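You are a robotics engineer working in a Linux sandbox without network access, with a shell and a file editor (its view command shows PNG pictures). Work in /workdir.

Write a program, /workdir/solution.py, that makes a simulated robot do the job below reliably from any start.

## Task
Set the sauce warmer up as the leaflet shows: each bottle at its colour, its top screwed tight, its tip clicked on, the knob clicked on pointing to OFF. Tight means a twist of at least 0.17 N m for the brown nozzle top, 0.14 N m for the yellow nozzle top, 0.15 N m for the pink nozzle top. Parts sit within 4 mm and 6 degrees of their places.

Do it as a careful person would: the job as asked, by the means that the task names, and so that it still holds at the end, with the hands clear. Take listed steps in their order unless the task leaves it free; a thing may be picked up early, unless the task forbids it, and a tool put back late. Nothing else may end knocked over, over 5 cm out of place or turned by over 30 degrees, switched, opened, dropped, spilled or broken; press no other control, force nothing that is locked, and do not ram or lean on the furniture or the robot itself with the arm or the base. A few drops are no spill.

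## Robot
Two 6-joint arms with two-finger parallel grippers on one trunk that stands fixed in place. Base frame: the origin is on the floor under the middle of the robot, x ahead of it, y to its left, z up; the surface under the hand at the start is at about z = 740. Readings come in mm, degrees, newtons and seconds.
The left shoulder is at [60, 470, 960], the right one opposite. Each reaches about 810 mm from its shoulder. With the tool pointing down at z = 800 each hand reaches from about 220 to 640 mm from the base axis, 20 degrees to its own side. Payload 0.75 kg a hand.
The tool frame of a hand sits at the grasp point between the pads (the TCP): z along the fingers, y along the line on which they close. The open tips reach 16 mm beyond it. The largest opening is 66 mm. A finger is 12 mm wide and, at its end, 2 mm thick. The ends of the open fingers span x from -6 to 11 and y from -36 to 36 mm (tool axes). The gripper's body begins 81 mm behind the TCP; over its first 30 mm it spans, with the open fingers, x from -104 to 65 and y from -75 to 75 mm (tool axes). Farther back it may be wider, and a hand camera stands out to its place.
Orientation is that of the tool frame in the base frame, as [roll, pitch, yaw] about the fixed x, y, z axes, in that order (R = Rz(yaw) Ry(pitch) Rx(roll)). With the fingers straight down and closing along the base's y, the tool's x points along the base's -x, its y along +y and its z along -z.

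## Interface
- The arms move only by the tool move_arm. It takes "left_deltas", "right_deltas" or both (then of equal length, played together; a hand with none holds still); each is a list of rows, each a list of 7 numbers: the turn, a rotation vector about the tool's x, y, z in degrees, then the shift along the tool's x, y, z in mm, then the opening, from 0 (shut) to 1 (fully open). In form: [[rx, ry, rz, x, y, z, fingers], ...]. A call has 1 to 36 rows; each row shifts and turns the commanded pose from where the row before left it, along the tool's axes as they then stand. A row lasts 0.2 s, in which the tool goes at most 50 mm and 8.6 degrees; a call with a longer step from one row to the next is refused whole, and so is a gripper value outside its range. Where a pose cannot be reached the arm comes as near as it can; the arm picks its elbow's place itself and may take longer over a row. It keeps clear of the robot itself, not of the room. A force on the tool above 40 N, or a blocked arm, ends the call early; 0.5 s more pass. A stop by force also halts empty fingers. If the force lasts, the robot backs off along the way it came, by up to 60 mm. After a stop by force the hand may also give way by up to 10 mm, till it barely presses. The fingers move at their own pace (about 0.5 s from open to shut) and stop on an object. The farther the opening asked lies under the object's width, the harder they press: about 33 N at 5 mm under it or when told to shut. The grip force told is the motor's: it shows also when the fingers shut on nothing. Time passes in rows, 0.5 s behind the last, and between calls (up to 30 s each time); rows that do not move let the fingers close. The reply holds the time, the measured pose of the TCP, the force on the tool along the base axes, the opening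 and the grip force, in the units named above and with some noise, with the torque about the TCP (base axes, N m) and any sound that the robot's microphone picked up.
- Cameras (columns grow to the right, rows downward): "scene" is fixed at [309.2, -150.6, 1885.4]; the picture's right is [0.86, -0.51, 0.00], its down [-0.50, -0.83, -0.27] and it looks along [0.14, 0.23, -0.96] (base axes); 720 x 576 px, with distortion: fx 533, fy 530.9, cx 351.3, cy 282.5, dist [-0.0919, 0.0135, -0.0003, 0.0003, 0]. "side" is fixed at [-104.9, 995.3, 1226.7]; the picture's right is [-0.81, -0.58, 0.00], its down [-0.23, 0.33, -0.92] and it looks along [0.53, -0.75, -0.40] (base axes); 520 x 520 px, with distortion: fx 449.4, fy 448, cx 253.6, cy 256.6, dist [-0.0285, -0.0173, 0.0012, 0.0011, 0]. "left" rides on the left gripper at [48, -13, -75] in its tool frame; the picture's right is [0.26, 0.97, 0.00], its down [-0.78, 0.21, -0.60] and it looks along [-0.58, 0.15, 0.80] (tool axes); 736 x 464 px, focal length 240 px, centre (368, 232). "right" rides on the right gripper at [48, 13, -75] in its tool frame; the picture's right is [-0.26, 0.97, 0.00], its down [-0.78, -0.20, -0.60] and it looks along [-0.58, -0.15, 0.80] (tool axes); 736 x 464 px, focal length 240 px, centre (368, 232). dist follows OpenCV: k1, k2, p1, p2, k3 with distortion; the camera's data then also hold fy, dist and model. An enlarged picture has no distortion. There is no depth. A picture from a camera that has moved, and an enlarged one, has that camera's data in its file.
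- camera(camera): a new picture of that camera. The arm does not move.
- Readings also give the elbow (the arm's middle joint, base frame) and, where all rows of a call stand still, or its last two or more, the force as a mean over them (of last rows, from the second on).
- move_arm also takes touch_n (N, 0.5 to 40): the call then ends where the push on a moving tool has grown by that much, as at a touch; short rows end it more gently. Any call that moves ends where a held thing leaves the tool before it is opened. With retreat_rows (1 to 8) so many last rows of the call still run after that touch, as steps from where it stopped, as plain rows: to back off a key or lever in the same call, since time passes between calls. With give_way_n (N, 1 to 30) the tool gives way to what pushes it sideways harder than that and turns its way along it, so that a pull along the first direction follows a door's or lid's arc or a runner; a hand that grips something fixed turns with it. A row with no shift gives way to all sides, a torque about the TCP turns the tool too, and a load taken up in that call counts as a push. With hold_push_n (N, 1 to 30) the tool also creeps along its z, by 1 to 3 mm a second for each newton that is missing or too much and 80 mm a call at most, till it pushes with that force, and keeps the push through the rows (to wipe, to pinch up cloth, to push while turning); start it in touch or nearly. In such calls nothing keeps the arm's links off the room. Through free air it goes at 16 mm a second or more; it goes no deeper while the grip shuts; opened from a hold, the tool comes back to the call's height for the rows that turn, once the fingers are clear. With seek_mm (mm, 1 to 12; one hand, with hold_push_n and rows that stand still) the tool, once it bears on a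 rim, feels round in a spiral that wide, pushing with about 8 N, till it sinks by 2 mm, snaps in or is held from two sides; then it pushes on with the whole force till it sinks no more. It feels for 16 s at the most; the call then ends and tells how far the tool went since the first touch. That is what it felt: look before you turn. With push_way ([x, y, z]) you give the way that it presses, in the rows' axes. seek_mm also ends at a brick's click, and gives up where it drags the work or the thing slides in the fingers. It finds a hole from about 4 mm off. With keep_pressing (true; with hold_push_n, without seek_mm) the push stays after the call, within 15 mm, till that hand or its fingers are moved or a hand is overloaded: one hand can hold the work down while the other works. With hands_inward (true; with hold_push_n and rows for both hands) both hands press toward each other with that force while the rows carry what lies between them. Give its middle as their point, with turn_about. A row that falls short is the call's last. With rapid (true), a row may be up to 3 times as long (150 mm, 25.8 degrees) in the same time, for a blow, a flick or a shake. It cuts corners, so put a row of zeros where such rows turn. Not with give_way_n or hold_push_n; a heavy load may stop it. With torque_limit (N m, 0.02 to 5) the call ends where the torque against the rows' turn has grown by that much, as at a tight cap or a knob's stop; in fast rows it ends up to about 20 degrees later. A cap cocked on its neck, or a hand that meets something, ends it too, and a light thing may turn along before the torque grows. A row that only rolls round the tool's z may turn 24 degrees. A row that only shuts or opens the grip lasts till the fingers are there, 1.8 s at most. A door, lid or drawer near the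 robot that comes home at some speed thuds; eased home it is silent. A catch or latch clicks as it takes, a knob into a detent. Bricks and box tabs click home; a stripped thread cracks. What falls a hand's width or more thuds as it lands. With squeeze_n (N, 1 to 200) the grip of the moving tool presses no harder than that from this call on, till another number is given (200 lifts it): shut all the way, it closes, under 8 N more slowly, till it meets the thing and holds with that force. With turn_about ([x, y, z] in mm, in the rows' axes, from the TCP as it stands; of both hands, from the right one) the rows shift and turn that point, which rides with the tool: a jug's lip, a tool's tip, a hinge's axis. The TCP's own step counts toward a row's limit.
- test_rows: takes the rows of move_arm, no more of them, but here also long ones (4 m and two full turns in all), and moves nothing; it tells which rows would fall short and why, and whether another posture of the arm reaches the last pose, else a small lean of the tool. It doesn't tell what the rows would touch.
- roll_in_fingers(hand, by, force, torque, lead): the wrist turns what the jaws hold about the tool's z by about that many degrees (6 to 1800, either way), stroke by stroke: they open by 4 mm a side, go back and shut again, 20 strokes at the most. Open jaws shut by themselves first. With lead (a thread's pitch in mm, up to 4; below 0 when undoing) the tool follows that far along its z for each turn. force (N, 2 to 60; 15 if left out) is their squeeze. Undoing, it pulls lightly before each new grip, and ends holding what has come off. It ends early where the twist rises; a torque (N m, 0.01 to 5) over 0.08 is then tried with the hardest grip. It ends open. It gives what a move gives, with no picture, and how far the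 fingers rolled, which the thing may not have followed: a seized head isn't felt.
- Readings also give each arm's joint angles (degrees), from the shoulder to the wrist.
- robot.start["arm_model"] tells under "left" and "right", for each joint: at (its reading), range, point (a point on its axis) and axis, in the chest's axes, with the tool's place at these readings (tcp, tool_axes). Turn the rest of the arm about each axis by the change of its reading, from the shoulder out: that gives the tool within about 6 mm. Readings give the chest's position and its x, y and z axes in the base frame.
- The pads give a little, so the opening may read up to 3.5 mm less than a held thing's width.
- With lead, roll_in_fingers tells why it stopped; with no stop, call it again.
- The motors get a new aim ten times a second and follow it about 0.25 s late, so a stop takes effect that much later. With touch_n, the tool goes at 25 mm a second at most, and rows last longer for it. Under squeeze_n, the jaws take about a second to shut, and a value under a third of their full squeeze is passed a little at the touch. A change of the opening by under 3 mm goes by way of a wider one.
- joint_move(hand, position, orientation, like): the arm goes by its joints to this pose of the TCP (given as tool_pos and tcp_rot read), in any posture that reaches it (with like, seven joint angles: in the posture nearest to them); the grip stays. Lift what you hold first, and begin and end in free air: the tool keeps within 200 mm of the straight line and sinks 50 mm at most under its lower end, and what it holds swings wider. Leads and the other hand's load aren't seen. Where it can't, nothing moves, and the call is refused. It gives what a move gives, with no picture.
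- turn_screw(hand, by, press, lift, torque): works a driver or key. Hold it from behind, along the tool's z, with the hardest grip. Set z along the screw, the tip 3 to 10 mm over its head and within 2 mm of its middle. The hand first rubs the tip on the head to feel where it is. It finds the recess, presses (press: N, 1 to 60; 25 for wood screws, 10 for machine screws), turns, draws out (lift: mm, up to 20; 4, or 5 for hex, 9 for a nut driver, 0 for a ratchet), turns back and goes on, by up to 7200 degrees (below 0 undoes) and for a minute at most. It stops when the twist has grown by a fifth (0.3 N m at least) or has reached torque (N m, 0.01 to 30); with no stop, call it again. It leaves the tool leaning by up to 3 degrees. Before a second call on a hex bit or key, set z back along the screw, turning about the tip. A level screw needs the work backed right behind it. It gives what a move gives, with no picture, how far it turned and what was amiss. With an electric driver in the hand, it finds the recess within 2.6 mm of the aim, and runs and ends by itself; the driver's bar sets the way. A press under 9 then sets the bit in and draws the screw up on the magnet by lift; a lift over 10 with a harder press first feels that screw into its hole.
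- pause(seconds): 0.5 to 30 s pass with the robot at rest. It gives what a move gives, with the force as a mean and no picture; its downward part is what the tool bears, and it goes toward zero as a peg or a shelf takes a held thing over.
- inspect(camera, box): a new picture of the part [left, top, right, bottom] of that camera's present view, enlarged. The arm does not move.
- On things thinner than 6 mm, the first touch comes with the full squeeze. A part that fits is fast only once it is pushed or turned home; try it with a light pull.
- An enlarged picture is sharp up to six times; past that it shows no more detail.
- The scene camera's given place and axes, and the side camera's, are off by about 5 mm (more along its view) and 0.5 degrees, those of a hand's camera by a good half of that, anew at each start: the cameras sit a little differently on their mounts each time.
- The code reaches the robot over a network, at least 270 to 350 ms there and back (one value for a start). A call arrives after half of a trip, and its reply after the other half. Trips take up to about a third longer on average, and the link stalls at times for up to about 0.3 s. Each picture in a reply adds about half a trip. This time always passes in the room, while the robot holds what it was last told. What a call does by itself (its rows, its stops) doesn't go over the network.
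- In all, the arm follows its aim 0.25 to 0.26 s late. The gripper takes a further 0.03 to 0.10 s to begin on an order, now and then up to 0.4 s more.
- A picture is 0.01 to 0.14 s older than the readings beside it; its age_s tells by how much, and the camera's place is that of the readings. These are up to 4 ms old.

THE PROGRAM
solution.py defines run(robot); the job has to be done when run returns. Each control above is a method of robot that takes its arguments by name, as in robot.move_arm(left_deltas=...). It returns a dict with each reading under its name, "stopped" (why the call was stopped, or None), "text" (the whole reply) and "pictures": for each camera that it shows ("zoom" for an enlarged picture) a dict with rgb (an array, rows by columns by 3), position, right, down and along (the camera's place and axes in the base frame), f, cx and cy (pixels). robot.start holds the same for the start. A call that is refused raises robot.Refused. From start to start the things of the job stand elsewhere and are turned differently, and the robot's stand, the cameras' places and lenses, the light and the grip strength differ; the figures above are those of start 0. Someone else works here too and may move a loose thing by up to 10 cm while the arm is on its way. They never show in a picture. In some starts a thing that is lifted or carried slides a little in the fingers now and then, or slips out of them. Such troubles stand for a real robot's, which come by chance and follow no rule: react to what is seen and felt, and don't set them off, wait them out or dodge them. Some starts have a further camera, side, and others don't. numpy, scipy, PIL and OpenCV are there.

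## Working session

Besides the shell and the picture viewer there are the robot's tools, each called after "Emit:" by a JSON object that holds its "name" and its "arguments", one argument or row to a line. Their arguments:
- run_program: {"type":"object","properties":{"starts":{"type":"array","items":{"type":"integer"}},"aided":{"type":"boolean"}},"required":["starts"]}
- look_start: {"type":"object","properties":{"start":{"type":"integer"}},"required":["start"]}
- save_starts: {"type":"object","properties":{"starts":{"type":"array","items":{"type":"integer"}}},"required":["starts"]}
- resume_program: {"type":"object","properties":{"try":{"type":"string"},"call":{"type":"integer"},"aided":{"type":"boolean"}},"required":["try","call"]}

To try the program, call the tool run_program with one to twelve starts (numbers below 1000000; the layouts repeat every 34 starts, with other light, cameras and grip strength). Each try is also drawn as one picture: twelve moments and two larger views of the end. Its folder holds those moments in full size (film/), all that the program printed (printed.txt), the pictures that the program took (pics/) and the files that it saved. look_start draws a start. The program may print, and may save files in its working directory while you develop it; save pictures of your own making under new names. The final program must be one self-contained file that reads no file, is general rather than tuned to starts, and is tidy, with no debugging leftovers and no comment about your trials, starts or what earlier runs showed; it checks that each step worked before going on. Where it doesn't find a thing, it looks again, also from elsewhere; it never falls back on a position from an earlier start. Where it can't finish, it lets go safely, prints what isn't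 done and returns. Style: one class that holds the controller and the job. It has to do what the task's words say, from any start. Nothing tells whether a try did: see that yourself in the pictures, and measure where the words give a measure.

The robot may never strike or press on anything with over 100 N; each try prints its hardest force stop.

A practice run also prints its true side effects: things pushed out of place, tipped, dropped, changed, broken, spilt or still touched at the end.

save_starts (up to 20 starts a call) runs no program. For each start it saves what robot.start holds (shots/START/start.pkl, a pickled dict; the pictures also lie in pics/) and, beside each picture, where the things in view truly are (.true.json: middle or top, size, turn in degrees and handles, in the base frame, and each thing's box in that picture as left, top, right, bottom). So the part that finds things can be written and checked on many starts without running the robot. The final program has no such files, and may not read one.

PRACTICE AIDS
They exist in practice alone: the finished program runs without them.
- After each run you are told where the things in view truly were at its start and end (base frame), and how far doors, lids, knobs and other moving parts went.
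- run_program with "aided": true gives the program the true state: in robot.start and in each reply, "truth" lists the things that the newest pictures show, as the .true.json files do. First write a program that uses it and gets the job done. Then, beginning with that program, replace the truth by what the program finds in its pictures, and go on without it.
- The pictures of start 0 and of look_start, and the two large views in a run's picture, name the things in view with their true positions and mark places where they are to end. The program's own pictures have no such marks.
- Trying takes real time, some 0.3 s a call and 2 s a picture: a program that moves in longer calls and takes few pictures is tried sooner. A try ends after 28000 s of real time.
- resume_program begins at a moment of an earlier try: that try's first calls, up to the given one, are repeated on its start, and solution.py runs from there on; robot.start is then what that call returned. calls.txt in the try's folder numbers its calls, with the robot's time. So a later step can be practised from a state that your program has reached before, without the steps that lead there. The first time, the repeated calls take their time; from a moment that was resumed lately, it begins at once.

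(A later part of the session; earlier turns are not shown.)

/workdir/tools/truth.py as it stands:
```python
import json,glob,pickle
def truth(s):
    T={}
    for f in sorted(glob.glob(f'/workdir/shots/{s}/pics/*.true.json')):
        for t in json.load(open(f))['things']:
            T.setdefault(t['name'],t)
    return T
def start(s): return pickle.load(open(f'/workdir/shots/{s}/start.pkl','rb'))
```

```bash
cd /workdir && cat src/g_hand.py
```

```text
from f_look import *  #DEV
class SauceWarmerJob(SauceWarmerJob):  #DEV

    # ------------------------------------------------------------------ measuring from close by
    def sight(self, hand, name, near, reach=4.0, lean=0.5, rise=1.5, around=None):
        """Fits a part near a pose, in a close view. Gives how well it fits, and where."""
        body = shape_of(name)
        if around is None:
            around = apply(near, body.corners + 2 * reach * np.sign(body.corners))
        view = self.look(hand, around)
        eye, blockers = self.eye(view), self.blockers(view, name)
        turn = reach / body.radius if body.period else 1e-3
        spread = np.diag([lean * DEG, lean * DEG, turn, reach, reach, rise])
        yaws = np.arange(4) * 45 * DEG if name == "knob" else [0]
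        fit = max((fit_part(view, name, inv(eye) @ near @ pose(rotation=rot_z(yaw)), spread, blockers)
                   for yaw in yaws), key=lambda f: f.support)
        self.shown(view, name, fit, inv(eye) @ near, spread, blockers)  #DEV
        T = eye @ (pointing(view, fit.pose) if name == "knob" else fit.pose)
        self.trace("measure", name, fit.support, fit.share, T, (T - near)[:3, 3], "OTHER COLOUR" * int(other_colour(view, name, fit.pose)))  #DEV
        return fit.support * (fit.share > 0.08 and not other_colour(view, name, fit.pose)), T

    def measure(self, hand, name, *spread, around=None):
        """The pose of a part near where it is thought to be, or None if it isn't there."""
        support, T = self.sight(hand, name, self.where[name], *spread, around=around)
        return T if support > 0.42 else None

    def measure_held(self, hand):
        """Finds anew how the part lies in the fingers, where it can only slide and swivel. Tells
        whether it was seen there."""
        name, grip = self.held[hand]
        body = shape_of(name)
        view = self.look(hand, apply(self.tool(hand) @ grip, body.corners + 8 * np.sign(body.corners)))
        moves = np.array([step_to(grip, nudged(np.eye(4), step, PADS) @ grip, body.middle) * 1e3
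                          for step in np.eye(6) / 1e3]).T
        fit = None
        for slide in (1.5, 7.0):
            spread = moves * [1.5 * DEG, slide * DEG, (3 if name == "knob" else 0.5) * DEG, slide, 0.5, slide]
            other = fit_part(view, name, inv(self.mount(hand)) @ grip, spread, self.own_fingers(view))
            fit = other if not fit or other.support > fit.support + 0.12 else fit
            if fit.support > 0.72:
                break
        self.shown(view, name + " held", fit, inv(self.mount(hand)) @ grip, spread, self.own_fingers(view))  #DEV
        change = inv(grip) @ self.mount(hand) @ fit.pose  #DEV
        self.trace("held", name, fit.support, fit.share, apply(self.mount(hand) @ fit.pose @ inv(grip), PADS) - PADS, grip[:3, :3] @ rotvec(change[:3, :3]) / DEG, self.opening(hand))  #DEV
        if fit.support > 0.4:
            self.held[hand] = (name, self.mount(hand) @ fit.pose)
        return fit.support > 0.4

    def check_held(self, hand):
        if not self.measure_held(hand):
            raise RuntimeError(f"the {self.held[hand][0]} isn't seen in the {hand} hand")

    def spot(self, name, views, area, last, least):
        """Notes where the views show a part, if they do so with more than the least score."""
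        self.keep(name, views, area, last)  #DEV
        score, T = self.search(name, views, area)
        if name != "housing" and (last is not None or T is not None):
            other, fallen = self.search_fallen(name, views, area, T if last is None else last)
            if other > score + 0.03 and (T is None or np.abs(fallen - T)[:3, 3].max() > 6 or fallen[2, 2] < 0.9):
                score, T = other, fallen
        if score > least:
            self.where[name] = T
            self.fallen.pop(name, None)
        return score > least

    def find(self, name, hand=None):
        """Looks for a part again: round its last place, then everywhere."""
        last = self.fallen.get(name, self.where.get(name))
        if last is not None:
            middle = np.r_[apply(last, shape_of(name).middle)[:2], TABLE]
            hand = hand or nearest_hand(middle)
            self.jaws[hand], views = FULL_OPENING, []
            for swing in (-70, 0, 70):
                lowest = 1020 if name in self.fallen or shape_of(name).bound > 40 else 900
                self.travel(hand, self.vantage(hand, middle, 190, swing * DEG, lowest, 50))
                views.append(self.look(hand))
            if self.spot(name, views, area_round(middle), last, 0.36):
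                return
        for shift in ((0, 0, 0), (-45, 0, -25)):
            views = self.tour("right", shift) + self.tour("left", shift)
            self.travel("left", PARK["left"])
            if self.spot(name, views + [self.look("scene")], TABLE_AREA, last, 0.27):
                return
        raise RuntimeError(f"the {name} is nowhere to be seen")

    # ------------------------------------------------------------------ choosing grips
    def stance_cost(self, hand, T, opening, ignore, where=None, depth=0.0):
        """How awkward a pose of the tool is, which may lie at some depth in a seat: over CRAMPED
        where it has hardly room, infinite where it has none or is out of reach."""
        q, above = self.reach(hand, T, 20), self.reach(hand, shifted(T, max(depth + 6, 18) * UP), 12)
        if q is None or above is None:
            return np.inf
        balls = self.arm_balls(hand, q, opening)
        thick = balls[balls[:, 3] > 9]
        gap = min(self.clearance(balls, ignore, where), np.min(thick[:, 2] - thick[:, 3]) - TABLE)
        if gap < -1.5 or np.min(balls[:, 2] - balls[:, 3]) < TABLE - 1.5:
            return np.inf
        bends = (np.array([q[2], above[2]]) - UPPER_BEND) / DEG
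        stretch = max(0, 42 - bends[0]) / 12 + bool(depth) * max(0, 34 - bends[1]) / 3
        return ((12 / gap if gap > 2 else CRAMPED + 12 - 3 * gap) + stretch + 15 * abs(T[2, 1])
                + (q[5] / 2) ** 2 + (q[3] / 1.5) ** 2)

    def stances(self, name, T, where=None, depth=0.0):
        """For a part at a pose: a function that gives what each spin of a hand's grip costs."""
        @functools.cache
        def costs(hand, number):
            grip = GRIPS[kind_of(name)][number]
            return np.array([self.stance_cost(hand, T @ P, grip.opening, gripped_with(name), where, depth)
                             for P in grip.poses])
        costs.pose = T
        return costs

    def seat(self, name, where=None):
        """Where a part belongs, upright under the mouth of what holds it."""
        _, at, depth = SEATS[kind_of(name)]
        holder = (where or self.where)[holder_of(name)]
        hole = HOLE_PITCH * self.holes[colour_of(name)] if kind_of(name) == "bottle" else 0
        return pose(apply(holder, np.add(at, (hole, 0, depth))) - depth * UP, rot_z(yaw_of(holder)))

    def outlook(self, name):
        """The poses of all things when it is this part's turn, and of those still loose as well."""
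        where = dict(self.where)
        if self.home is not None:
            where["aside housing"], where["housing"] = where["housing"], self.home
        for other in PARTS[:PARTS.index(name)]:
            if other not in self.fitted:
                if other in where:
                    where["loose " + other] = where[other]
                where[other] = self.seat(other, where)
        return where

    def seat_stances(self, name, where=None):
        return self.stances(name, self.seat(name, where), where, SEATS[kind_of(name)][2])

    def effort(self, name, where=None):
        """How hard it is to take a part from where it stands."""
        stances = self.stances(name, self.where[name], where)
        return self.plan(name, stances, stances).cost

    @staticmethod
    def plan(name, start, goal, hands=HANDS):
        """The best hand and grip to take a part from one pose to another (both given by stances)."""
        period = shape_of(name).period
        best = SimpleNamespace(cost=np.inf, final=False)
        for (number, grip), hand in itertools.product(enumerate(GRIPS[kind_of(name)]), hands):
            if grip.cost + start(hand, number).min() >= best.cost:
                continue
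            costs = grip.cost + np.add.outer(start(hand, number), goal(hand, number))
            if period:
                costs[np.abs(wrap(np.subtract.outer(grip.spins, grip.spins), period)) > 0.01] = np.inf
            i, j = np.unravel_index(costs.argmin(), costs.shape)
            if costs[i, j] < best.cost:
                best = SimpleNamespace(cost=costs[i, j], hand=hand, grip=grip, take=grip.poses[i],
                                       goal=goal.pose @ grip.poses[j] @ inv(grip.poses[i]), final=False)
        return best

    def free_spots(self, name, hands, yaws, count, avoid=None):
        """Poses on the table, at up to `count` places handy for these hands, with room for a part
        turned by one of the yaws and for the hand round it."""
        body, (low, high), where = shape_of(name), self.table, self.outlook(name)
        stretch = round(np.subtract(*body.corners[:, :2].max(0)))
        radius = body.radius - stretch
        balls = np.c_[[-stretch, stretch, 0, 0, 0], np.zeros(5), [10, 10, 10, 50, 110], [radius + 10] * 3 + [40, 60]]

        @functools.cache
        def room(x, y, yaw):
            middles = apply(pose([x, y, TABLE], rot_z(yaw)), balls[:, :3])
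            inside = np.all((low + radius - 1 < middles[:, :2]) & (middles[:, :2] < high - radius))
            return self.clearance(np.c_[middles, balls[:, 3]], (name,), where) if inside else 0

        spots = grid(np.arange(low[0] + radius, 680, 20), np.arange(-400, 660, 20))
        far = np.max([np.abs(np.linalg.norm(spots - SHOULDER[hand][:2], axis=1) - 400) for hand in hands], axis=0)
        spots, far = spots[far < 260], far[far < 260]
        rooms = np.array([[room(*spot, yaw if stretch else 0) for yaw in yaws] for spot in spots])
        costs = np.where(rooms.max(1) > 4, np.maximum(far, 125) - 2 * np.minimum(rooms.max(1), 35), np.inf)
        if avoid is not None:
            costs[np.linalg.norm(spots - avoid[:2], axis=1) < 200] = np.inf
        found = []
        for _ in range(count):
            best = costs.argmin()
            if costs[best] < np.inf:
                found += [pose([*spots[best], TABLE], rot_z(yaw)) for yaw in yaws[rooms[best] > 4]]
                costs[np.linalg.norm(spots - spots[best], axis=1) < 50] = np.inf
        return found

    def plan_relay(self, name, start, goal, avoid=None):
        """The best way to a free spot from which the part can go on to its goal."""
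        yaws = np.arange(0, shape_of(name).period or 0.1, 30 * DEG)
        best = SimpleNamespace(cost=np.inf, final=False)
        takers, givers = ([hand for hand in HANDS if self.plan(name, end, end, [hand]).cost < np.inf]
                          for end in (start, goal))
        for first, second in itertools.product(takers, givers):
            for spot in self.free_spots(name, (first, second), yaws, 3, avoid):
                between = self.stances(name, spot, self.outlook(name))
                plan = self.plan(name, start, between, [first])
                if plan.cost < best.cost:
                    plan.cost += self.plan(name, between, goal, [second]).cost
                    best = min(best, plan, key=lambda p: p.cost)
        return best

    def plan_tumble(self, name, start):
        """For a small part that lies so that no hand can stand it up at once: the best way to lay
        it down more nearly upright, or at least pointing at a shoulder."""
        body, best = shape_of(name), SimpleNamespace(cost=np.inf, final=False)
        roll = rot_z(math.atan2(start.pose[2, 1], -start.pose[2, 0]))
        for hand, tilt in itertools.product(HANDS, (ASLANT[kind_of(name)],) + LYING[kind_of(name)][1:]):
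            R = rot_y(tilt * DEG) @ roll
            lying = pose([-R[0] @ body.middle, 0, -np.min(body.corners @ R[2])], R)
            for spot in self.free_spots(name, [hand], np.arange(8) * 45 * DEG, 1):
                plan = self.plan(name, start, self.stances(name, spot @ lying), [hand])
                plan.cost += tilt + 15 * spot[:3, 0] @ unit(spot[:3, 3] - SHOULDER[hand]) * (tilt > 45)
                best = min(best, plan, key=lambda p: p.cost)
        return best

    # ------------------------------------------------------------------ taking and setting down
    def hover(self, hand, name, T):
        """The tool's pose T, lifted clear of a part."""
        return self.raised(hand, T, apply(self.where[name], shape_of(name).corners)[:, 2].max() + 48)

    def grasp(self, name, plan):
        """Grips a part as planned. Gives False, with empty fingers, if it stands elsewhere."""
        hand, body = plan.hand, shape_of(name)
        self.jaws[hand] = FULL_OPENING
        self.travel(hand, self.hover(hand, name, self.where[name] @ plan.take))
        before, seen = self.where[name], self.measure(hand, name)
        if seen is None:
            self.missed.append((name, before[:3, 3]))
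            self.find(name, hand)
            return False
        self.where[name] = pose(seen[:3, 3], before[:3, :3] @ rot_z(yaw_of(inv(before) @ seen)))
        T = self.where[name] @ plan.take
        if (abs(yaw_of(inv(before) @ seen)) > 20 * DEG
                or self.stance_cost(hand, T, plan.grip.opening, gripped_with(name)) > plan.cost + 20):
            return False
        self.jaws[hand] = plan.grip.opening
        above = shifted(T, self.where[name][:3, 2] * (25, 25, 0)) if name == "pan" else T
        above = self.raised(hand, above, max(T[2, 3] + 18, seen[2, 3] + min(body.height, 26) + 10))
        self.glide(hand, above)
        self.settle(hand, above, 2.0, 5.0)
        self.glide(hand, T, 6, learn=0.5)
        self.settle(hand, T, 1.3, 2.0, 3)
        self.set_jaws(hand, 0)
        self.trace("shut", self.opening(hand), self.reading[hand + "_gripper_force"], (self.tool(hand) - T)[:3, 3])  #DEV
        self.held[hand] = (name, pose((inv(self.tool(hand)) @ T)[:3, 3] * (1, 0, 1)) @ inv(plan.take))
        del self.where[name]
        if abs(self.opening(hand) + 1 - plan.grip.width) > 4:
            self.let_go(hand, plan.grip.opening)
            return False
        return True

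    def pick(self, name, plan):
        if not self.grasp(name, plan):
            return False
        T = self.tool(plan.hand)
        self.glide(plan.hand, self.raised(plan.hand, T, T[2, 3] + 20), 6)
        if self.measure_held(plan.hand):
            return True
        self.glide(plan.hand, T, 4)
        self.let_go(plan.hand, plan.grip.opening)
        self.find(name, plan.hand)
        return False

    def clings(self, hand, name, grip, width):
        """Whether a light, loose part that was let go of hangs on one of the open fingers."""
        if name in self.fitted or shape_of(name).bound > 40 or self.sight(hand, name, self.where[name])[0] > SURE:
            return False
        hanging = [self.tool(hand) @ pose([0, side * (self.opening(hand) - width) / 2, 0]) @ grip
                   for side in (-1, 1)]
        return any(self.sight(hand, name, T)[0] > SURE for T in hanging)

    def let_go(self, hand, opening):
        """Opens the fingers and lifts them clear; what clings to them is lowered and shaken off."""
        name, grip = self.held.pop(hand)
        T, width = self.tool(hand), self.opening(hand)
        self.where[name] = T @ grip
        for wider in (0, 10, 0, 10):
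            self.set_jaws(hand, opening + wider)
            self.glide(hand, self.raised(hand, T, T[2, 3] + 18), 6)
            if not self.clings(hand, name, grip, width):
                break
            self.trace("CLINGS", name)  #DEV
            self.glide(hand, T, 4)
        self.glide(hand, self.hover(hand, name, T))
        self.jaws[hand] = FULL_OPENING

    def set_down(self, hand, spot, opening):
        """Puts the held part on the table."""
        name = self.held[hand][0]
        self.travel(hand, shifted(spot, 22 * UP) @ inv(self.held[hand][1]), 30)
        self.measure_held(hand)
        T = spot @ inv(self.held[hand][1])
        self.glide(hand, shifted(T, 8 * UP), 5)
        self.settle(hand, shifted(T, 8 * UP), 3, 4)
        self.glide(hand, shifted(T, -3 * UP), 3)
        self.trace("set down", (self.tool(hand) - T)[:3, 3])  #DEV
        self.relax(hand)
        self.let_go(hand, opening)
        rest = spot if spot[2, 2] < 0.7 else pose(TABLE * UP, rot_z(yaw_of(spot)))
        self.where[name] = pose([*self.where[name][:2, 3], rest[2, 3]], rest[:3, :3])

    def put_aside(self, hand):
        """Stands the held part on the free spot that its present grip suits best."""
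        name, grip = self.held[hand]
        opening = min(self.opening(hand) + 20, FULL_OPENING)
        spots = self.free_spots(name, [hand], np.arange(24) * 15 * DEG, 5)
        costs = [self.stance_cost(hand, spot @ inv(grip), opening, (name,)) for spot in spots]
        if min(costs, default=np.inf) == np.inf:
            raise RuntimeError(f"there is no room to put the {name} down")
        self.set_down(hand, spots[np.argmin(costs)], opening)

    # ------------------------------------------------------------------ getting at the parts
    def loose(self):
        return [name for name in PARTS if name in self.where and name not in self.fitted]

    def standing(self):
        """The poses of the things that aren't loose parts."""
        return {name: T for name, T in self.where.items() if name not in self.loose()}

    def move_aside(self, name, avoid=None):
        """Takes a loose part to a free spot, well away from the point `avoid`."""
        for _ in range(4):
            start = self.stances(name, self.where[name])
            plan = self.plan_relay(name, start, self.seat_stances(name, self.outlook(name)), avoid)
            self.trace("aside", name, plan.cost, *([plan.hand, plan.take, plan.goal] if plan.cost < np.inf else []))  #DEV
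            if plan.cost > CRAMPED:
                break
            if self.pick(name, plan):
                self.set_down(plan.hand, plan.goal, plan.grip.opening)
                return True
        return False

    def make_room(self, name):
        """Moves aside the loose parts that keep the hands from this one, the nearest first."""
        for _ in range(4):
            free = self.stances(name, self.where[name], self.standing())
            plan = self.plan(name, free, free)
            if self.effort(name) <= plan.cost + 8:
                return
            q = inverse(plan.hand, self.where[name] @ plan.take)
            balls = self.arm_balls(plan.hand, q, plan.grip.opening)
            gaps = sorted((self.clearance(balls, where={other: self.where[other]}), other)
                          for other in self.loose() if other != name)
            if not any(self.move_aside(other, self.where[name][:3, 3]) for gap, other in gaps if gap < 40):
                return

    def plan_slide(self, trapped):
        """The nearest pose of the warmer that lets a hand at these parts, and what is in its way."""
        best = (np.inf, None, [])
        for shift in sorted(grid(np.arange(-60, 31, 15), np.arange(-120, 31, 10), (0,)), key=np.linalg.norm):
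            T = self.where["housing"] @ pose(shift)
            in_way = [name for name in self.loose() if shape_of(name).radius < 30 and distance(
                SHAPES["housing"], apply(inv(T) @ self.where[name], shape_of(name).edges[:, :3])).min() < 8]
            cost = np.linalg.norm(shift) + 50 * len(in_way)
            skin = np.c_[apply(T, level(rectangle(312, 132, (30, 14)), 8)), np.zeros(88)]
            if (cost < best[0] and skin[:, 0].min() > self.table[0][0] - TABLE_MARGIN
                    and self.clearance(skin, ["housing"] + in_way) > 7
                    and all(self.effort(name, {**self.standing(), "housing": T}) < 8.5 for name in trapped)):
                cost += sum(50 * (self.effort(name, {**self.where, "housing": T}) > 12) for name in trapped)
                best = min(best, (cost, T, in_way), key=lambda option: option[0])
        return best[1:]

    def drag(self, hand, T, lift):
        """Draws the held housing until the tool is at T. The joints give, so the aim goes as far
        beyond T as the tool falls short; pushing outward bears down, which more lift makes up for."""
        aim, beyond = self.tool(hand), T
        lift += 4.5 + 5 * unit((T - aim)[:2, 3]) @ unit(T[:2, 3] - SHOULDER[hand][:2])
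        for stage in range(5):
            path = self.straight(hand, aim, beyond, int(np.linalg.norm((beyond - aim)[:3, 3]) / 3) + 1)
            path = [q for q in path if q is not None]
            push = -lift * np.minimum(stage + np.arange(len(path)) / 6, 1)
            if not path or self.follow(hand, path, push=push, since=inverse(hand, aim)):
                return
            miss = (T - self.tool(hand))[:3, 3] * (1, 1, 0)
            self.rep(f"slid {miss}", hand)  #DEV
            if np.linalg.norm(miss) < 4:
                return
            aim, beyond = beyond, shifted(beyond, miss)

    def slide_warmer(self, goal):
        """Slides the empty housing over the table by its wall; tells whether it got to the goal."""
        corners = SHAPES["housing"].corners
        for lift in (0, -3, 3, -5, 0):
            self.trace("slide", self.where["housing"], goal)  #DEV
            if np.abs(apply(self.where["housing"], corners) - apply(goal, corners)).max() < 15:
                return True
            plan = self.plan("housing", *(self.stances("housing", T) for T in (self.where["housing"], goal)))
            if plan.cost < np.inf and self.grasp("housing", plan):
                self.drag(plan.hand, goal @ plan.take, lift)
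                self.relax(plan.hand)
                self.let_go(plan.hand, plan.grip.opening)
                self.find_warmer()
        return False

    def trapped(self):
        """The parts that the empty warmer keeps the hands from."""
        return [name for name in self.loose() if not self.fitted and self.where[name][2, 2] > 0.99
                and self.effort(name, self.standing()) > 12 > self.effort(name, {name: None})]

    def clear_ahead(self):
        """Moves aside the parts that the filled warmer would put out of reach. For those that even
        the empty one does, it is slid aside and back."""
        for _ in range(3):
            goal, in_way = self.plan_slide(self.trapped()) if self.trapped() else (None, [])
            if goal is not None:
                for name in in_way:
                    self.move_aside(name, apply(goal, (60, 0, 0)))
                self.home = self.where["housing"] if self.home is None else self.home
                if not self.slide_warmer(goal):
                    raise RuntimeError("the warmer doesn't slide aside")
            for name in self.loose():
                where = {other: T for other, T in self.outlook(name).items()
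                         if not other.startswith("loose") and other not in PARTS[PARTS.index(name):]}
                later = self.effort(name, where)
                if later > 9 and self.effort(name, self.standing()) < later - 3:
                    self.make_room(name)
                    self.move_aside(name)
            if not self.trapped():
                break
        if self.home is not None and not self.slide_warmer(self.home):
            print("Not done: the warmer isn't quite back where it stood.")
        self.home = None

    def fetch(self, name):
        """Takes a part in a grip that serves to fit it, by way of a free spot where that helps."""
        relayed = False
        for _ in range(8):
            if name not in self.where:
                self.find(name)
            self.make_room(name)
            start, goal = self.stances(name, self.where[name]), self.seat_stances(name)
            plan = self.plan(name, start, goal)
            plan.final = True
            if plan.cost > (30 if relayed else 4.5):
                plan = min(plan, self.plan_relay(name, start, goal), key=lambda p: p.cost - 2 * p.final)
            if plan.cost > 30 and kind_of(name) in ASLANT and self.where[name][2, 2] < 0.7:
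                tumble = self.plan_tumble(name, start)
                plan = tumble if tumble.cost < (90 if plan.cost < np.inf else np.inf) else plan
            self.trace("plan", name, plan.cost, *([plan.hand, plan.final, plan.take, plan.goal] if plan.cost < np.inf else []))  #DEV
            if plan.cost == np.inf:
                self.fallen[name] = self.where.pop(name)
                raise RuntimeError(f"no hand can get at the {name} or its place")
            if self.pick(name, plan):
                if plan.final:
                    return plan
                self.set_down(plan.hand, plan.goal, plan.grip.opening)
                relayed = True
        raise RuntimeError(f"the {name} could not be picked up")
```

```bash
cd /workdir && cat src/h_job.py; cat tools/devsol.sh; cat tools/plancheck.py
```

```text
from g_hand import *  #DEV
class SauceWarmerJob(SauceWarmerJob):  #DEV

    # ------------------------------------------------------------------ putting a part in its place
    def find_warmer(self):
        """Measures the housing with a free hand; what is fitted in it has moved along with it."""
        hand = nearest_hand(self.where["housing"][:3, 3])
        for swing, least in ((-40, 0.6), (30, 0.56), (-10, 0.5), (-40, 0.3)):
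            before = self.where["housing"]
            self.jaws[hand] = FULL_OPENING
            self.travel(hand, self.vantage(hand, apply(before, WELL), 170, swing * DEG))
            support, seen = self.sight(hand, "housing", before, 3.0, 0.4, 1.2)
            if support > least:
                self.where["housing"] = seen
            else:
                self.find("housing", hand)
            if np.abs(apply(self.where["housing"], SHAFT) - apply(before, SHAFT)).max() > 3:
                for name in self.fitted:
                    self.where[name] = self.where["housing"] @ inv(before) @ self.where[name]
            if support > least:
                return hand
        raise RuntimeError("the warmer can't be made out")

    def warmer_has_moved(self):
        """Whether the scene camera shows the housing elsewhere, for when a load hides it from the hand."""
        view, here = self.look("scene"), self.where["housing"]
        shifts = grid(*[np.arange(-108, 109, 4)] * 2, np.arange(-15, 16, 1.5) * DEG)
        poses = inv(self.eye(view)) @ upright(shifts + np.r_[here[:2, 3], yaw_of(here)])
        seen = visible_edges(view, SHAPES["housing"], inv(self.eye(view)) @ here, [])
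        scores = []
        for some in np.array_split(poses, 16):
            match, pixels = edge_match(*layer(view, 1, None), some, seen.points, seen.tangents)
            shown = sample(view.free, pixels)
            scores += list(np.sum(match * shown, axis=1) / (shown.sum(1) + 40))
        near = np.linalg.norm(shifts * (1, 1, 150), axis=1) < 10
        self.trace("moved?", max(scores), np.max(scores, where=near, initial=0), np.max(scores, where=~near, initial=0), shifts[np.argmax(scores)])  #DEV
        return max(scores) > np.max(scores, where=near, initial=0) + 0.05

    def look_at_seat(self, hand, name):
        """Measures again what the held part goes into, as far as the hand's camera sees it."""
        holder, depth = holder_of(name), SEATS[kind_of(name)][2]
        around = apply(self.seat(name), grid((-70, 70), (-70, 70), (depth,))) if name == "knob" else None
        if name in ("pan", "plate"):
            seen = None if self.warmer_has_moved() else self.where[holder]
        else:
            seen = self.measure(hand, holder, 2.5, 0.4, 1.0, around=around)
        if seen is not None:
            self.where[holder] = seen
        elif not self.retrying:
            raise RuntimeError(f"the {holder} isn't where it was")

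    def lower(self, hand, q, shifts, **options):
        """Shifts the held part from where joint angles q put it: down by the shoulder alone and
        sideways by the light joints, so that the others' friction doesn't lead it astray."""
        T, axes, points = forward(hand, q, True)
        J = np.cross(axes, (T @ self.held[hand][1])[:3, 3] - points).T
        turns = np.c_[np.linalg.pinv(J * [1, 1, 0, 1, 1, 0])[:, :2], np.eye(6)[1] / J[2, 1]]
        return self.follow(hand, q + np.array(shifts) @ turns.T, **options)

    def enter(self, hand, mouth):
        """Sets the held part into a mouth at this height, circling on the rim until it sinks."""
        feet = shape_of(self.held[hand][0]).corners * [1, 1, 0]

        def height():
            return apply(self.tool(hand) @ self.held[hand][1], feet)[:, 2].max()

        q, start = self.joints(hand), height()
        self.ways[hand][:] = 0
        stopped = self.lower(hand, q, np.outer(np.arange(1, 6) / 5, (mouth - 7 - start) * UP))
        for circles in (*SPIRAL, None):
            self.measure_held(hand)
            self.rep(f"sunk {mouth - height():.1f} off {((self.tool(hand) @ self.held[hand][1]) - self.seat(self.held[hand][0]))[:2, 3]}", hand)  #DEV
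            if mouth - height() > 3.8 or "snap" in self.heard:
                return True
            if stopped or circles is None:
                return False
            stopped = self.lower(hand, q, circles + (height() - 6 - start) * UP, rest=0)

    def press_home(self, hand, name, goal):
        """Takes a part that has entered its seat all the way down; tells whether it got there."""
        placed = self.tool(hand) @ self.held[hand][1]
        q, left = self.joints(hand), placed[2, 3] - goal[2, 3]
        if kind_of(name) in ("tip", "knob"):
            for push in (3, 8, 13, 18):
                if "snap" in self.heard or self.lower(hand, q, [-left * UP] * 2, push=(push - 2.5, push)):
                    break
                self.rep(f"click {push} {((self.tool(hand) @ self.held[hand][1]) - goal)[:3, 3]}", hand)  #DEV
            return "snap" in self.heard
        if left > 10:
            T = pose([*placed[:2, 3], goal[2, 3] - 4], goal[:3, :3])
            self.glide(hand, T @ inv(self.held[hand][1]), 5)
        else:
            self.lower(hand, q, [-left * UP], push=4)
        self.rep(f"home {((self.tool(hand) @ self.held[hand][1]) - goal)[:3, 3]}", hand)  #DEV
        return (self.tool(hand) @ self.held[hand][1])[2, 3] < goal[2, 3] + 8

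    def has_caught(self, hand, name):
        """Whether a top, lifted a little, brings its bottle along: then it had entered after all."""
        bottle = holder_of(name)
        hanging = pose((self.tool(hand) @ self.held[hand][1])[:3, 3] - SEATS["top"][1])
        return self.sight(hand, bottle, hanging, 2.5)[0] > self.sight(hand, bottle, self.where[bottle], 2.5)[0]

    def insert(self, hand, name, spin):
        """Lowers the held part into its seat, turned by `spin`, and presses it home. The pan gets
        one trial a grip, since the camera can't see it slide along its wall."""
        kind = kind_of(name)
        depth = SEATS[kind][2]
        for offset in TRIALS[:1] if name == "pan" else TRIALS:
            self.check_held(hand)
            self.look_at_seat(hand, name)
            goal = self.seat(name) @ spin
            above = shifted(goal, offset + (depth + 4) * UP) @ inv(self.held[hand][1])
            self.glide(hand, above, 5, learn=0.5)
            self.settle(hand, above, 0.7, 2.5)
            self.heard = ""
            if self.enter(hand, goal[2, 3] + depth) and self.press_home(hand, name, goal):
                return
            self.relax(hand)
            self.glide(hand, shifted(self.tool(hand), 20 * UP), 4)
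            if kind == "top" and self.has_caught(hand, name):
                self.glide(hand, goal @ inv(self.held[hand][1]), 3)
                return
            self.glide(hand, self.raised(hand, above, above[2, 3] + LOOK_GAP[kind]))
        raise RuntimeError(f"the {name} doesn't go in")

    def sits(self, hand, name, goal, swings=(None, -50, 40)):
        """Looks, from several sides if need be, whether a part sits at its goal; notes where it is."""
        body = shape_of(name)
        top, proud = body.height * UP, min(0.56 * SEATS[kind_of(name)][2], 8)
        self.where[name] = goal
        self.set_jaws(hand, FULL_OPENING)
        for swing in swings:
            if swing is not None:
                self.travel(hand, self.vantage(hand, apply(goal, top), 60, swing * DEG))
            support, seen = self.sight(hand, name, goal, 2.5, 1.5, 2.0)
            if support > SURE:
                off = apply(seen, body.corners) - apply(goal, body.corners)
                self.trace("seated", name, off.mean(0), off[:, 2].max(), yaw_of(inv(goal) @ seen) / DEG)  #DEV
                if (np.linalg.norm(off.mean(0)[:2]) < 7 and off[:, 2].max() < proud
                        and abs(yaw_of(inv(goal) @ seen)) < 5 * DEG):
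                    shift = np.clip(apply(seen, top) - apply(goal, top), (-7, -7, -1), (7, 7, 1))
                    self.where[name] = pose(goal[:3, 3] + shift, rot_z(yaw_of(seen)))
                    return True
        return False

    def stand_up(self, hand, colour):
        """Looks whether a bottle has stuck aslant in its hole; if so, draws it upright and tells so."""
        stack = [name for name in PARTS if name in self.fitted and colour_of(name) == colour]
        heights = {part: (self.where[part] - self.where[stack[0]])[2, 3] * UP for part in stack}
        name = stack[:2][-1]
        crown = shape_of(name).height * UP
        self.jaws[hand] = FULL_OPENING
        self.travel(hand, self.vantage(hand, apply(self.seat(stack[0]), heights[name] + crown), 70))
        plate = self.measure(hand, "plate", 2.5, 0.4, 1.0)
        upright = self.seat(stack[0], None if plate is None else {"plate": plate})
        goal, support, seen = shifted(upright, heights[name]), 0.0, None
        for lean in LEANS:
            if support < 0.65:
                near = nudged(upright, np.r_[lean, 0, 0, 0], 80 * UP) @ pose(heights[name])
                support, seen = max((support, seen), self.sight(hand, name, near, 5, 2, 2),
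                                    key=lambda pair: pair[0])
        self.trace("lean", name, (apply(seen, crown) - apply(goal, crown))[:2] if support else "")  #DEV
        if support < SURE or np.linalg.norm((apply(seen, crown) - apply(goal, crown))[:2]) < 6:
            return False
        for part in stack:
            self.where[part] = seen @ pose(heights[part] - heights[name])
        plan = self.plan(name, self.stances(name, seen), self.stances(name, goal, {name: goal}))
        if plan.cost < np.inf and self.grasp(name, plan):
            T = shifted(goal, 2 * UP) @ plan.take
            self.glide(plan.hand, T, 3)
            self.settle(plan.hand, T, 1.3, 2.0, 3)
            self.relax(plan.hand)
            self.let_go(plan.hand, plan.grip.opening)
        for part in stack:
            self.where[part] = shifted(upright, heights[part])
        return True

    def check_seated(self, hand, name, **options):
        """Where a part doesn't sit right, notes how it lies so that it is fitted anew. A top that
        lies on its neck may stay, since screwing draws it straight."""
        for _ in range(3):
            goal = self.seat(name)
            if self.sits(hand, name, goal, **options):
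                return
            if colour_of(name) not in COLOURS or not self.stand_up(hand, colour_of(name)):
                break
        self.where[name] = shifted(goal, min(SEATS[kind_of(name)][2], 12) / 2 * UP)
        support, seen = self.sight(hand, name, self.where[name], 6, 5, 5)
        if support > SURE and name in self.turned:
            self.where[name] = goal
            return
        self.fitted.remove(name)
        self.turned.pop(name, None)
        self.where[name] = seen
        if support < SURE:
            self.fallen[name] = self.where.pop(name)
        raise RuntimeError(f"the {name} doesn't sit in its place")

    def stays(self, name, T):
        """Whether a bottle or top at this pose is so near its place that it mustn't be lifted off."""
        off = apply(T, shape_of(name).middle) - apply(self.seat(name), shape_of(name).middle)
        return kind_of(name) in ("bottle", "top") and np.linalg.norm(off) < 13

    def place(self, name):
        """Fetches a part and puts it in its place."""
        kind, hand = kind_of(name), nearest_hand(self.seat(name)[:3, 3])
        if name not in self.where:
            self.find(name)
        if not self.stays(name, self.where[name]):
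            plan = self.fetch(name)
            hand, T = plan.hand, plan.goal @ inv(self.held[plan.hand][1])
            self.travel(hand, self.raised(hand, T, T[2, 3] + SEATS[kind][2] + LOOK_GAP[kind]), 30)
            self.insert(hand, name, inv(self.seat(name)) @ plan.goal)
        self.fitted.append(name)
        if kind == "top":
            self.turned[name] = 0.0
        if hand in self.held:
            self.relax(hand)
            self.let_go(hand, self.opening(hand) + 15)
        self.check_seated(hand, name)

    # ------------------------------------------------------------------ screwing
    def plan_stroke(self, name, angles, hands=HANDS):
        """A clockwise stroke on a top, through as many of the angles and with as little tilt as may
        be: its hand and that hand's poses in the top's frame."""
        best = SimpleNamespace(worth=0)
        for grip, hand in itertools.product(GRIPS["top"], hands):
            out = self.where[name][:3, 3] - SHOULDER[hand]
            headings = math.atan2(out[1], out[0]) - yaw_of(self.where[name]) - angles
            poses = [pose(rotation=rot_z(heading)) @ grip.poses[0] @ pose(PADS * (1, 0, 0))
                     for heading in headings]
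            clear = [self.stance_cost(hand, self.where[name] @ P, grip.opening, gripped_with(name))
                     < CRAMPED and self.reach(hand, self.where[name] @ P, 25) is not None for P in poses]
            for good, run in itertools.groupby(zip(clear, poses), lambda pair: pair[0]):
                run = [P for _, P in run]
                worth = good * (len(run) - 3) / (1 + 2 * grip.cost)
                if worth > best.worth:
                    best = SimpleNamespace(worth=worth, hand=hand, poses=run, step=angles[1] - angles[0],
                                           short=angles is SHORT_STROKE, slip=0.15 + grip.cost / 15)
        if not best.worth:
            raise RuntimeError(f"no hand can turn the {name}")
        return best

    def turn(self, name, stroke, push, twist):
        """One stroke on a top, pressing it down, until a twist is met. Tells why it stopped."""
        def sunk(rows):
            shares = np.minimum((self.turned[name] + stroke.step * np.array([0, rows])) / THREAD_TURN, 1)
            return shifted(self.where[name], THREAD_DEPTH * (shares[0] - shares[1]) * UP)

        hand, poses = stroke.hand, stroke.poses
        self.glide(hand, self.where[name] @ poses[0], 9, learn=0.5)
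        self.settle(hand, self.where[name] @ poses[0], 1.3, 1.5, 3)
        self.set_jaws(hand, 0)
        if abs(self.opening(hand) + 1 - GRIPS["top"][0].width) > 3:
            raise RuntimeError(f"the fingers missed the {name}")
        path = np.array([inverse(hand, sunk(k) @ P) for k, P in enumerate(poses)])
        path = self.joints(hand) + (path - path[0]) * ([1, 0, 0, 1, 0, 1] if stroke.short else 1)
        self.ways[hand][1:3] = 1
        stopped = self.follow(hand, path[[0] * 8], rest=0, push=push * np.linspace(0.1, 1, 8) ** 0.7)
        self.rep("pressed", hand)  #DEV
        stopped = stopped or self.follow(hand, path[1:], rest=0, push=push, since=path[0],
                                         torque_limit=twist)
        reached = int(np.argmin(np.abs(path[:, 5] - self.joints(hand)[5])))
        self.where[name] = sunk(reached)
        self.turned[name] += reached * stroke.step
        self.rep(f"turned {self.turned[name] / DEG:.0f} push {push:.0f} {(self.tool(hand) - self.where[name] @ poses[reached])[:3, 3]}", hand)  #DEV
        self.relax(hand)
        self.set_jaws(hand, STROKE_OPENING)
        lifted = shifted(self.where[name], 2 * UP)
        self.follow(hand, [inverse(hand, lifted @ P) for P in poses[reached::-1]])
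        self.thread(name)  #DEV
        return stopped or ""

    def screw(self, name):
        """Runs a top down its thread in long strokes. Then tightens it in short ones, pressing hard
        so that its bottle stands firm, until the twist asked for has been met three times."""
        long = self.plan_stroke(name, LONG_STROKE)
        hand, tight = long.hand, TIGHT[colour_of(name)]
        short = self.plan_stroke(name, SHORT_STROKE, [hand])
        self.trace("stroke", hand, len(long.poses), len(short.poses), long.poses[0], short.poses[0])  #DEV
        self.thread(name)  #DEV
        self.jaws[hand] = FULL_OPENING
        self.travel(hand, self.hover(hand, name, self.where[name] @ short.poses[0]))
        self.sits(hand, name, self.where[name], [None])
        self.jaws[hand] = STROKE_OPENING
        self.travel(hand, self.hover(hand, name, self.where[name] @ long.poses[0]))
        for _ in range(20):
            if self.turned[name] < THREAD_TURN * (1 + long.slip):
                self.turn(name, long, 5.0, tight + 0.08)
        push, met = 13.0, 0
        for attempt in range(14):
            if attempt in (5, 7, 9, 11) and not met:
                self.turn(name, long, 8.0, tight + 0.08)
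            stopped = self.turn(name, short, push, tight + np.interp(attempt, (2, 5), (0.08, 0.02)))
            met += "torque" in stopped
            push += 0.5 if "torque" in stopped else -2 if stopped else 1.5
            if met == 3:
                break
        self.glide(hand, self.hover(hand, name, self.tool(hand)), 8)
        if met < 3 or not self.sits(hand, name, shifted(self.seat(name), -THREAD_DEPTH * UP)):
            self.turned[name] = 0.75 * THREAD_TURN
            self.where[name] = shifted(self.seat(name), -0.75 * THREAD_DEPTH * UP)
            raise RuntimeError(f"the {name} doesn't get tight")
        del self.turned[name]

    # ------------------------------------------------------------------ the job
    def undone(self):
        return [name for name in PARTS if name not in self.fitted or name in self.turned]

    def next_part(self):
        """The next part in the leaflet's order; of those in one step, one that is easy to take."""
        step = [name for name in self.undone() if kind_of(name) == kind_of(self.undone()[0])]
        return next(itertools.chain(self.turned, (name for name in step if name in self.where
                                                  and self.effort(name) < 9), step))

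    def assemble(self):
        """Does what is left of the job, and looks over the parts that were clicked on."""
        if not self.holes:
            self.survey()
            self.save("survey")  #DEV
        for name in list(self.fallen):
            self.find(name)
        hand = self.find_warmer()
        for colour in COLOURS:
            if self.retrying and f"{colour} bottle" in self.fitted:
                self.stand_up(hand, colour)
        while self.undone():
            if len(self.fitted) in (0, 2):
                self.clear_ahead()
            name = self.next_part()
            if name not in self.fitted:
                self.place(name)
                self.save(name)  #DEV
            if name in self.turned:
                self.screw(name)
                self.save("tight " + name)  #DEV
            self.retrying = False
        for colour in COLOURS:
            self.stand_up(hand, colour)
            self.check_seated(hand, f"{colour} tip")
        self.check_seated(hand, "knob", swings=(0, -50, 40))

    def free_hands(self):
        """Ends any push, lifts the hands clear and puts down what they still hold."""
        for hand in HANDS:
            if np.linalg.norm((self.tool(hand) - PARK[hand])[:3, 3]) < 60:
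                continue
            self.relax(hand)
            if hand in self.held and not self.measure_held(hand) and self.opening(hand) < 1:
                self.lose(hand)
            name, grip = self.held.get(hand, (None, None))
            T = self.tool(hand)
            if name is None:
                self.set_jaws(hand, self.opening(hand) + 14)
                self.glide(hand, self.raised(hand, T, T[2, 3] + 50), 8)
            elif name in self.fitted + ["housing"] or self.stays(name, T @ grip):
                self.let_go(hand, self.opening(hand) + 18)
            else:
                self.put_aside(hand)

    def work(self):
        """Does the job, beginning again after a mishap until one step has failed several times."""
        mishaps = []
        while mishaps.count(self.undone()) < 4 and len(mishaps) < 14:
            try:
                if self.retrying:
                    self.free_hands()
                self.assemble()
                break
            except (RuntimeError, self.robot.Refused) as mishap:
                print(f"Trouble: {mishap}.")
                self.failed()  #DEV
                mishaps.append(self.undone())
                self.retrying, self.missed = True, []
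        for _ in range(3):
            try:
                self.free_hands()
                for hand in HANDS:
                    self.travel(hand, PARK[hand])
                break
            except (RuntimeError, self.robot.Refused) as mishap:
                print(f"Trouble: {mishap}.")
        for name in self.undone():
            print(f"Not done: the {name} isn't {'tight' if name in self.turned else 'fitted'}.")


def run(robot):
    SauceWarmerJob(robot).work()
#!/bin/bash
# devsol.sh [state] : makes solution.py the logging stub
printf "import sys; sys.path.insert(0,'/workdir/tools')\nfrom devjob import *\ndef run(robot): main(robot${1:+,'$1'})\n" > /workdir/solution.py
import sys; sys.path.insert(0,'/workdir/tools')
from devjob import *
from truth import truth,start
tl=lambda P:round(math.acos(min(1,-P[2,2]))/DEG)
tag=lambda n:n[0]+kind_of(n)[:2]
class Paper(Dev):
    """the job's planning alone"""
    def trace(s,*a): pass
    def save(s,*a): pass
    def pick(s,n,p): s.out.append('%s%s%s%d/%.0f'%('' if p.final else '>',tag(n)+':' if not p.final else '',p.hand[0],tl(p.take),p.cost));s.cur=n;return True
    def set_down(s,h,spot,o): s.where[s.cur]=spot if spot[2,2]<.7 else pose([*spot[:2,3],740],rot_z(yaw_of(spot)));s.out[-1]+='@%d'%(math.acos(min(spot[2,2],1))/DEG+.5) if spot[2,2]<.999 else ''
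    def slide_warmer(s,g): s.out.append('SLIDE%s'%(inv(s.where['housing'])@g)[:2,3].round());s.where['housing']=g;return True
    def find_warmer(s): return 'left'
    def check_seated(s,*a,**k): pass
    def stand_up(s,*a): pass
    def place(s,n):
        if n in s.where: s.fetch(n)
        else: s.out.append(tag(n)+'?')
        s.where[n]=s.seat(n);s.fitted.append(n)
        if kind_of(n)=='top':
            a,b=(s.plan_stroke(n,x) for x in (LONG_STROKE,SHORT_STROKE));s.out[-1]+='(%s%d,%d;%s%d,%d)'%(a.hand[0],tl(a.poses[0]),(len(a.poses)-1)*8,b.hand[0],tl(b.poses[0]),(len(b.poses)-1)*4) if tl(a.poses[0]) or len(a.poses)<36 else '';s.where[n]=shifted(s.where[n],-6*UP)
def world(s,C=Paper):
    j=C(SimpleNamespace(start=start(s)));j.holes=dict(zip(COLOURS,(-1,0,1)));j.out=[]
    for t in truth(s).values():
        n=TN[t['name']];j.where[n]=pose([*t['centre'][:2],740],rot_z(t['yaw']*DEG if shape_of(n).period else 0))
    f=np.vstack([apply(T,shape_of(n).corners) for n,T in j.where.items()])[:,:2];j.table=f.min(0),f.max(0);j.table[0][0]=min(f[:,0].min(),45+{11:260,13:304,15:252,20:258,27:258,30:262,32:258,22:215}.get(s,208))
    return j
if __name__=='__main__':
  for s in map(int,sys.argv[1:]):
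    j=world(s);t=time.time()
    try: j.assemble()
    except RuntimeError as e: j.out.append('FAIL '+str(e))
    print(s,*j.out,'%.0fs'%(time.time()-t),flush=True)
```

```bash
cd /workdir && (python3 tools/plancheck.py 0 16 17 20 22 25 > /tmp/pc1.txt 2>&1 & python3 tools/plancheck.py 26 28 29 32 33 > /tmp/pc2.txt 2>&1; wait); cat /tmp/pc1.txt /tmp/pc2.txt
```

```text
0 l0/5 l0/1 >bbo:r20/5 l0/1 l40/7 >pbo:r0/2 l0/1 >bto:r8/3 l0/1 l8/2 >pto:r0/2 l0/1 l0/2 >yti:r0/2 l0/2 l5/2 >kkn:l0/8 l24/6 20s
16 l0/4 l0/1 >bbo:r6/2 l0/1 l30/5 >pbo:r20/4 l6/2 l16/3 >yto:r0/1 l0/1 >pto:r0/2 l4/1 l16/3 >yti:r22/5 l0/1 >pti:r32/7 l10/2 l24/6 20s
17 l0/5 l0/1 l40/6 >pbo:r6/3 l0/1 >bbo:r40/6 l0/1 l16/3 l4/1 >pto:r0/2 l0/1 >bti:r0/2 l0/2 >yti:r0/2 l0/2 l0/2 >kkn:r0/7 l24/6 24s
20 l0/5 l0/1 >bbo:r0/2 l0/1 l40/7 >pbo:r30/7 l12/2 l0/1 l22/4 >pto:r0/2 l8/2 >bti:r0/2 l0/1 >yti:r10/4 l5/2 l22/4 l24/7 18s
22 l0/5 l0/1 >bbo:r12/4 l0/1 l40/7 >pbo:r12/4 l6/2 l0/1 >yto:r0/2 l0/1 >pto:r0/2 l4/1 l0/2 l16/3 >pti:r0/3 l5/2 l24/7 18s
25 l16/6 l0/1 >bbo:r20/4 l0/1 l40/7 >pbo:r20/4 l6/2 l0/1 l12/2 >pto:r0/2 l8/2 l0/2 >yti:r0/3 l0/2 >pti:r0/3 l5/2 l24/6 22s
26 l8/6 l0/1 >bbo:r30/7 l0/1 l40/7 >pbo:r12/4 l6/2 >bto:r12/4 l4/2 l8/2 >pto:r0/2 l0/1 l32/5 >yti:r0/3 l5/3 l32/5 l24/8 24s
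28 l0/4 l0/1 >bbo:r0/2 l0/1 >ybo:r0/2 l0/2 r40/6 >bto:r0/2 l0/1 >yto:r0/2 l0/1 >pto:r0/4 l16/3(l12,104;l8,40) >bti:r0/3 l0/2 l5/2 r38/6 r24/7 26s
29 l0/5 l0/1 >bbo:r30/6 l0/1 l30/5 >pbo:r20/4 l0/1 l8/3 >yto:r0/2 l0/1 >pto:r0/2 l0/1 >bti:r0/2 l0/2 >yti:r0/2 l0/2 l0/2 l32/8 27s
32 l0/5 l0/1 >bbo:r6/3 l6/2 l40/8 >pbo:r50/9 l6/2 l12/3 >yto:r12/3 l0/1 >pto:r0/3 l12/2 l0/1 >yti:r16/4 l0/1 l5/2 l24/6 16s
33 l0/5 l0/1 >bbo:r12/3 l0/1 >ybo:r12/4 l6/2 >pbo:r6/4 l12/3 >bto:r0/2 l0/1 >yto:r0/2 l0/1 >pto:r0/3 l12/3(l12,136;l8,40) >bti:r0/2 l0/2 >yti:r0/4 l5/2 l16/4 >kkn:r0/8 l24/6 27s
```

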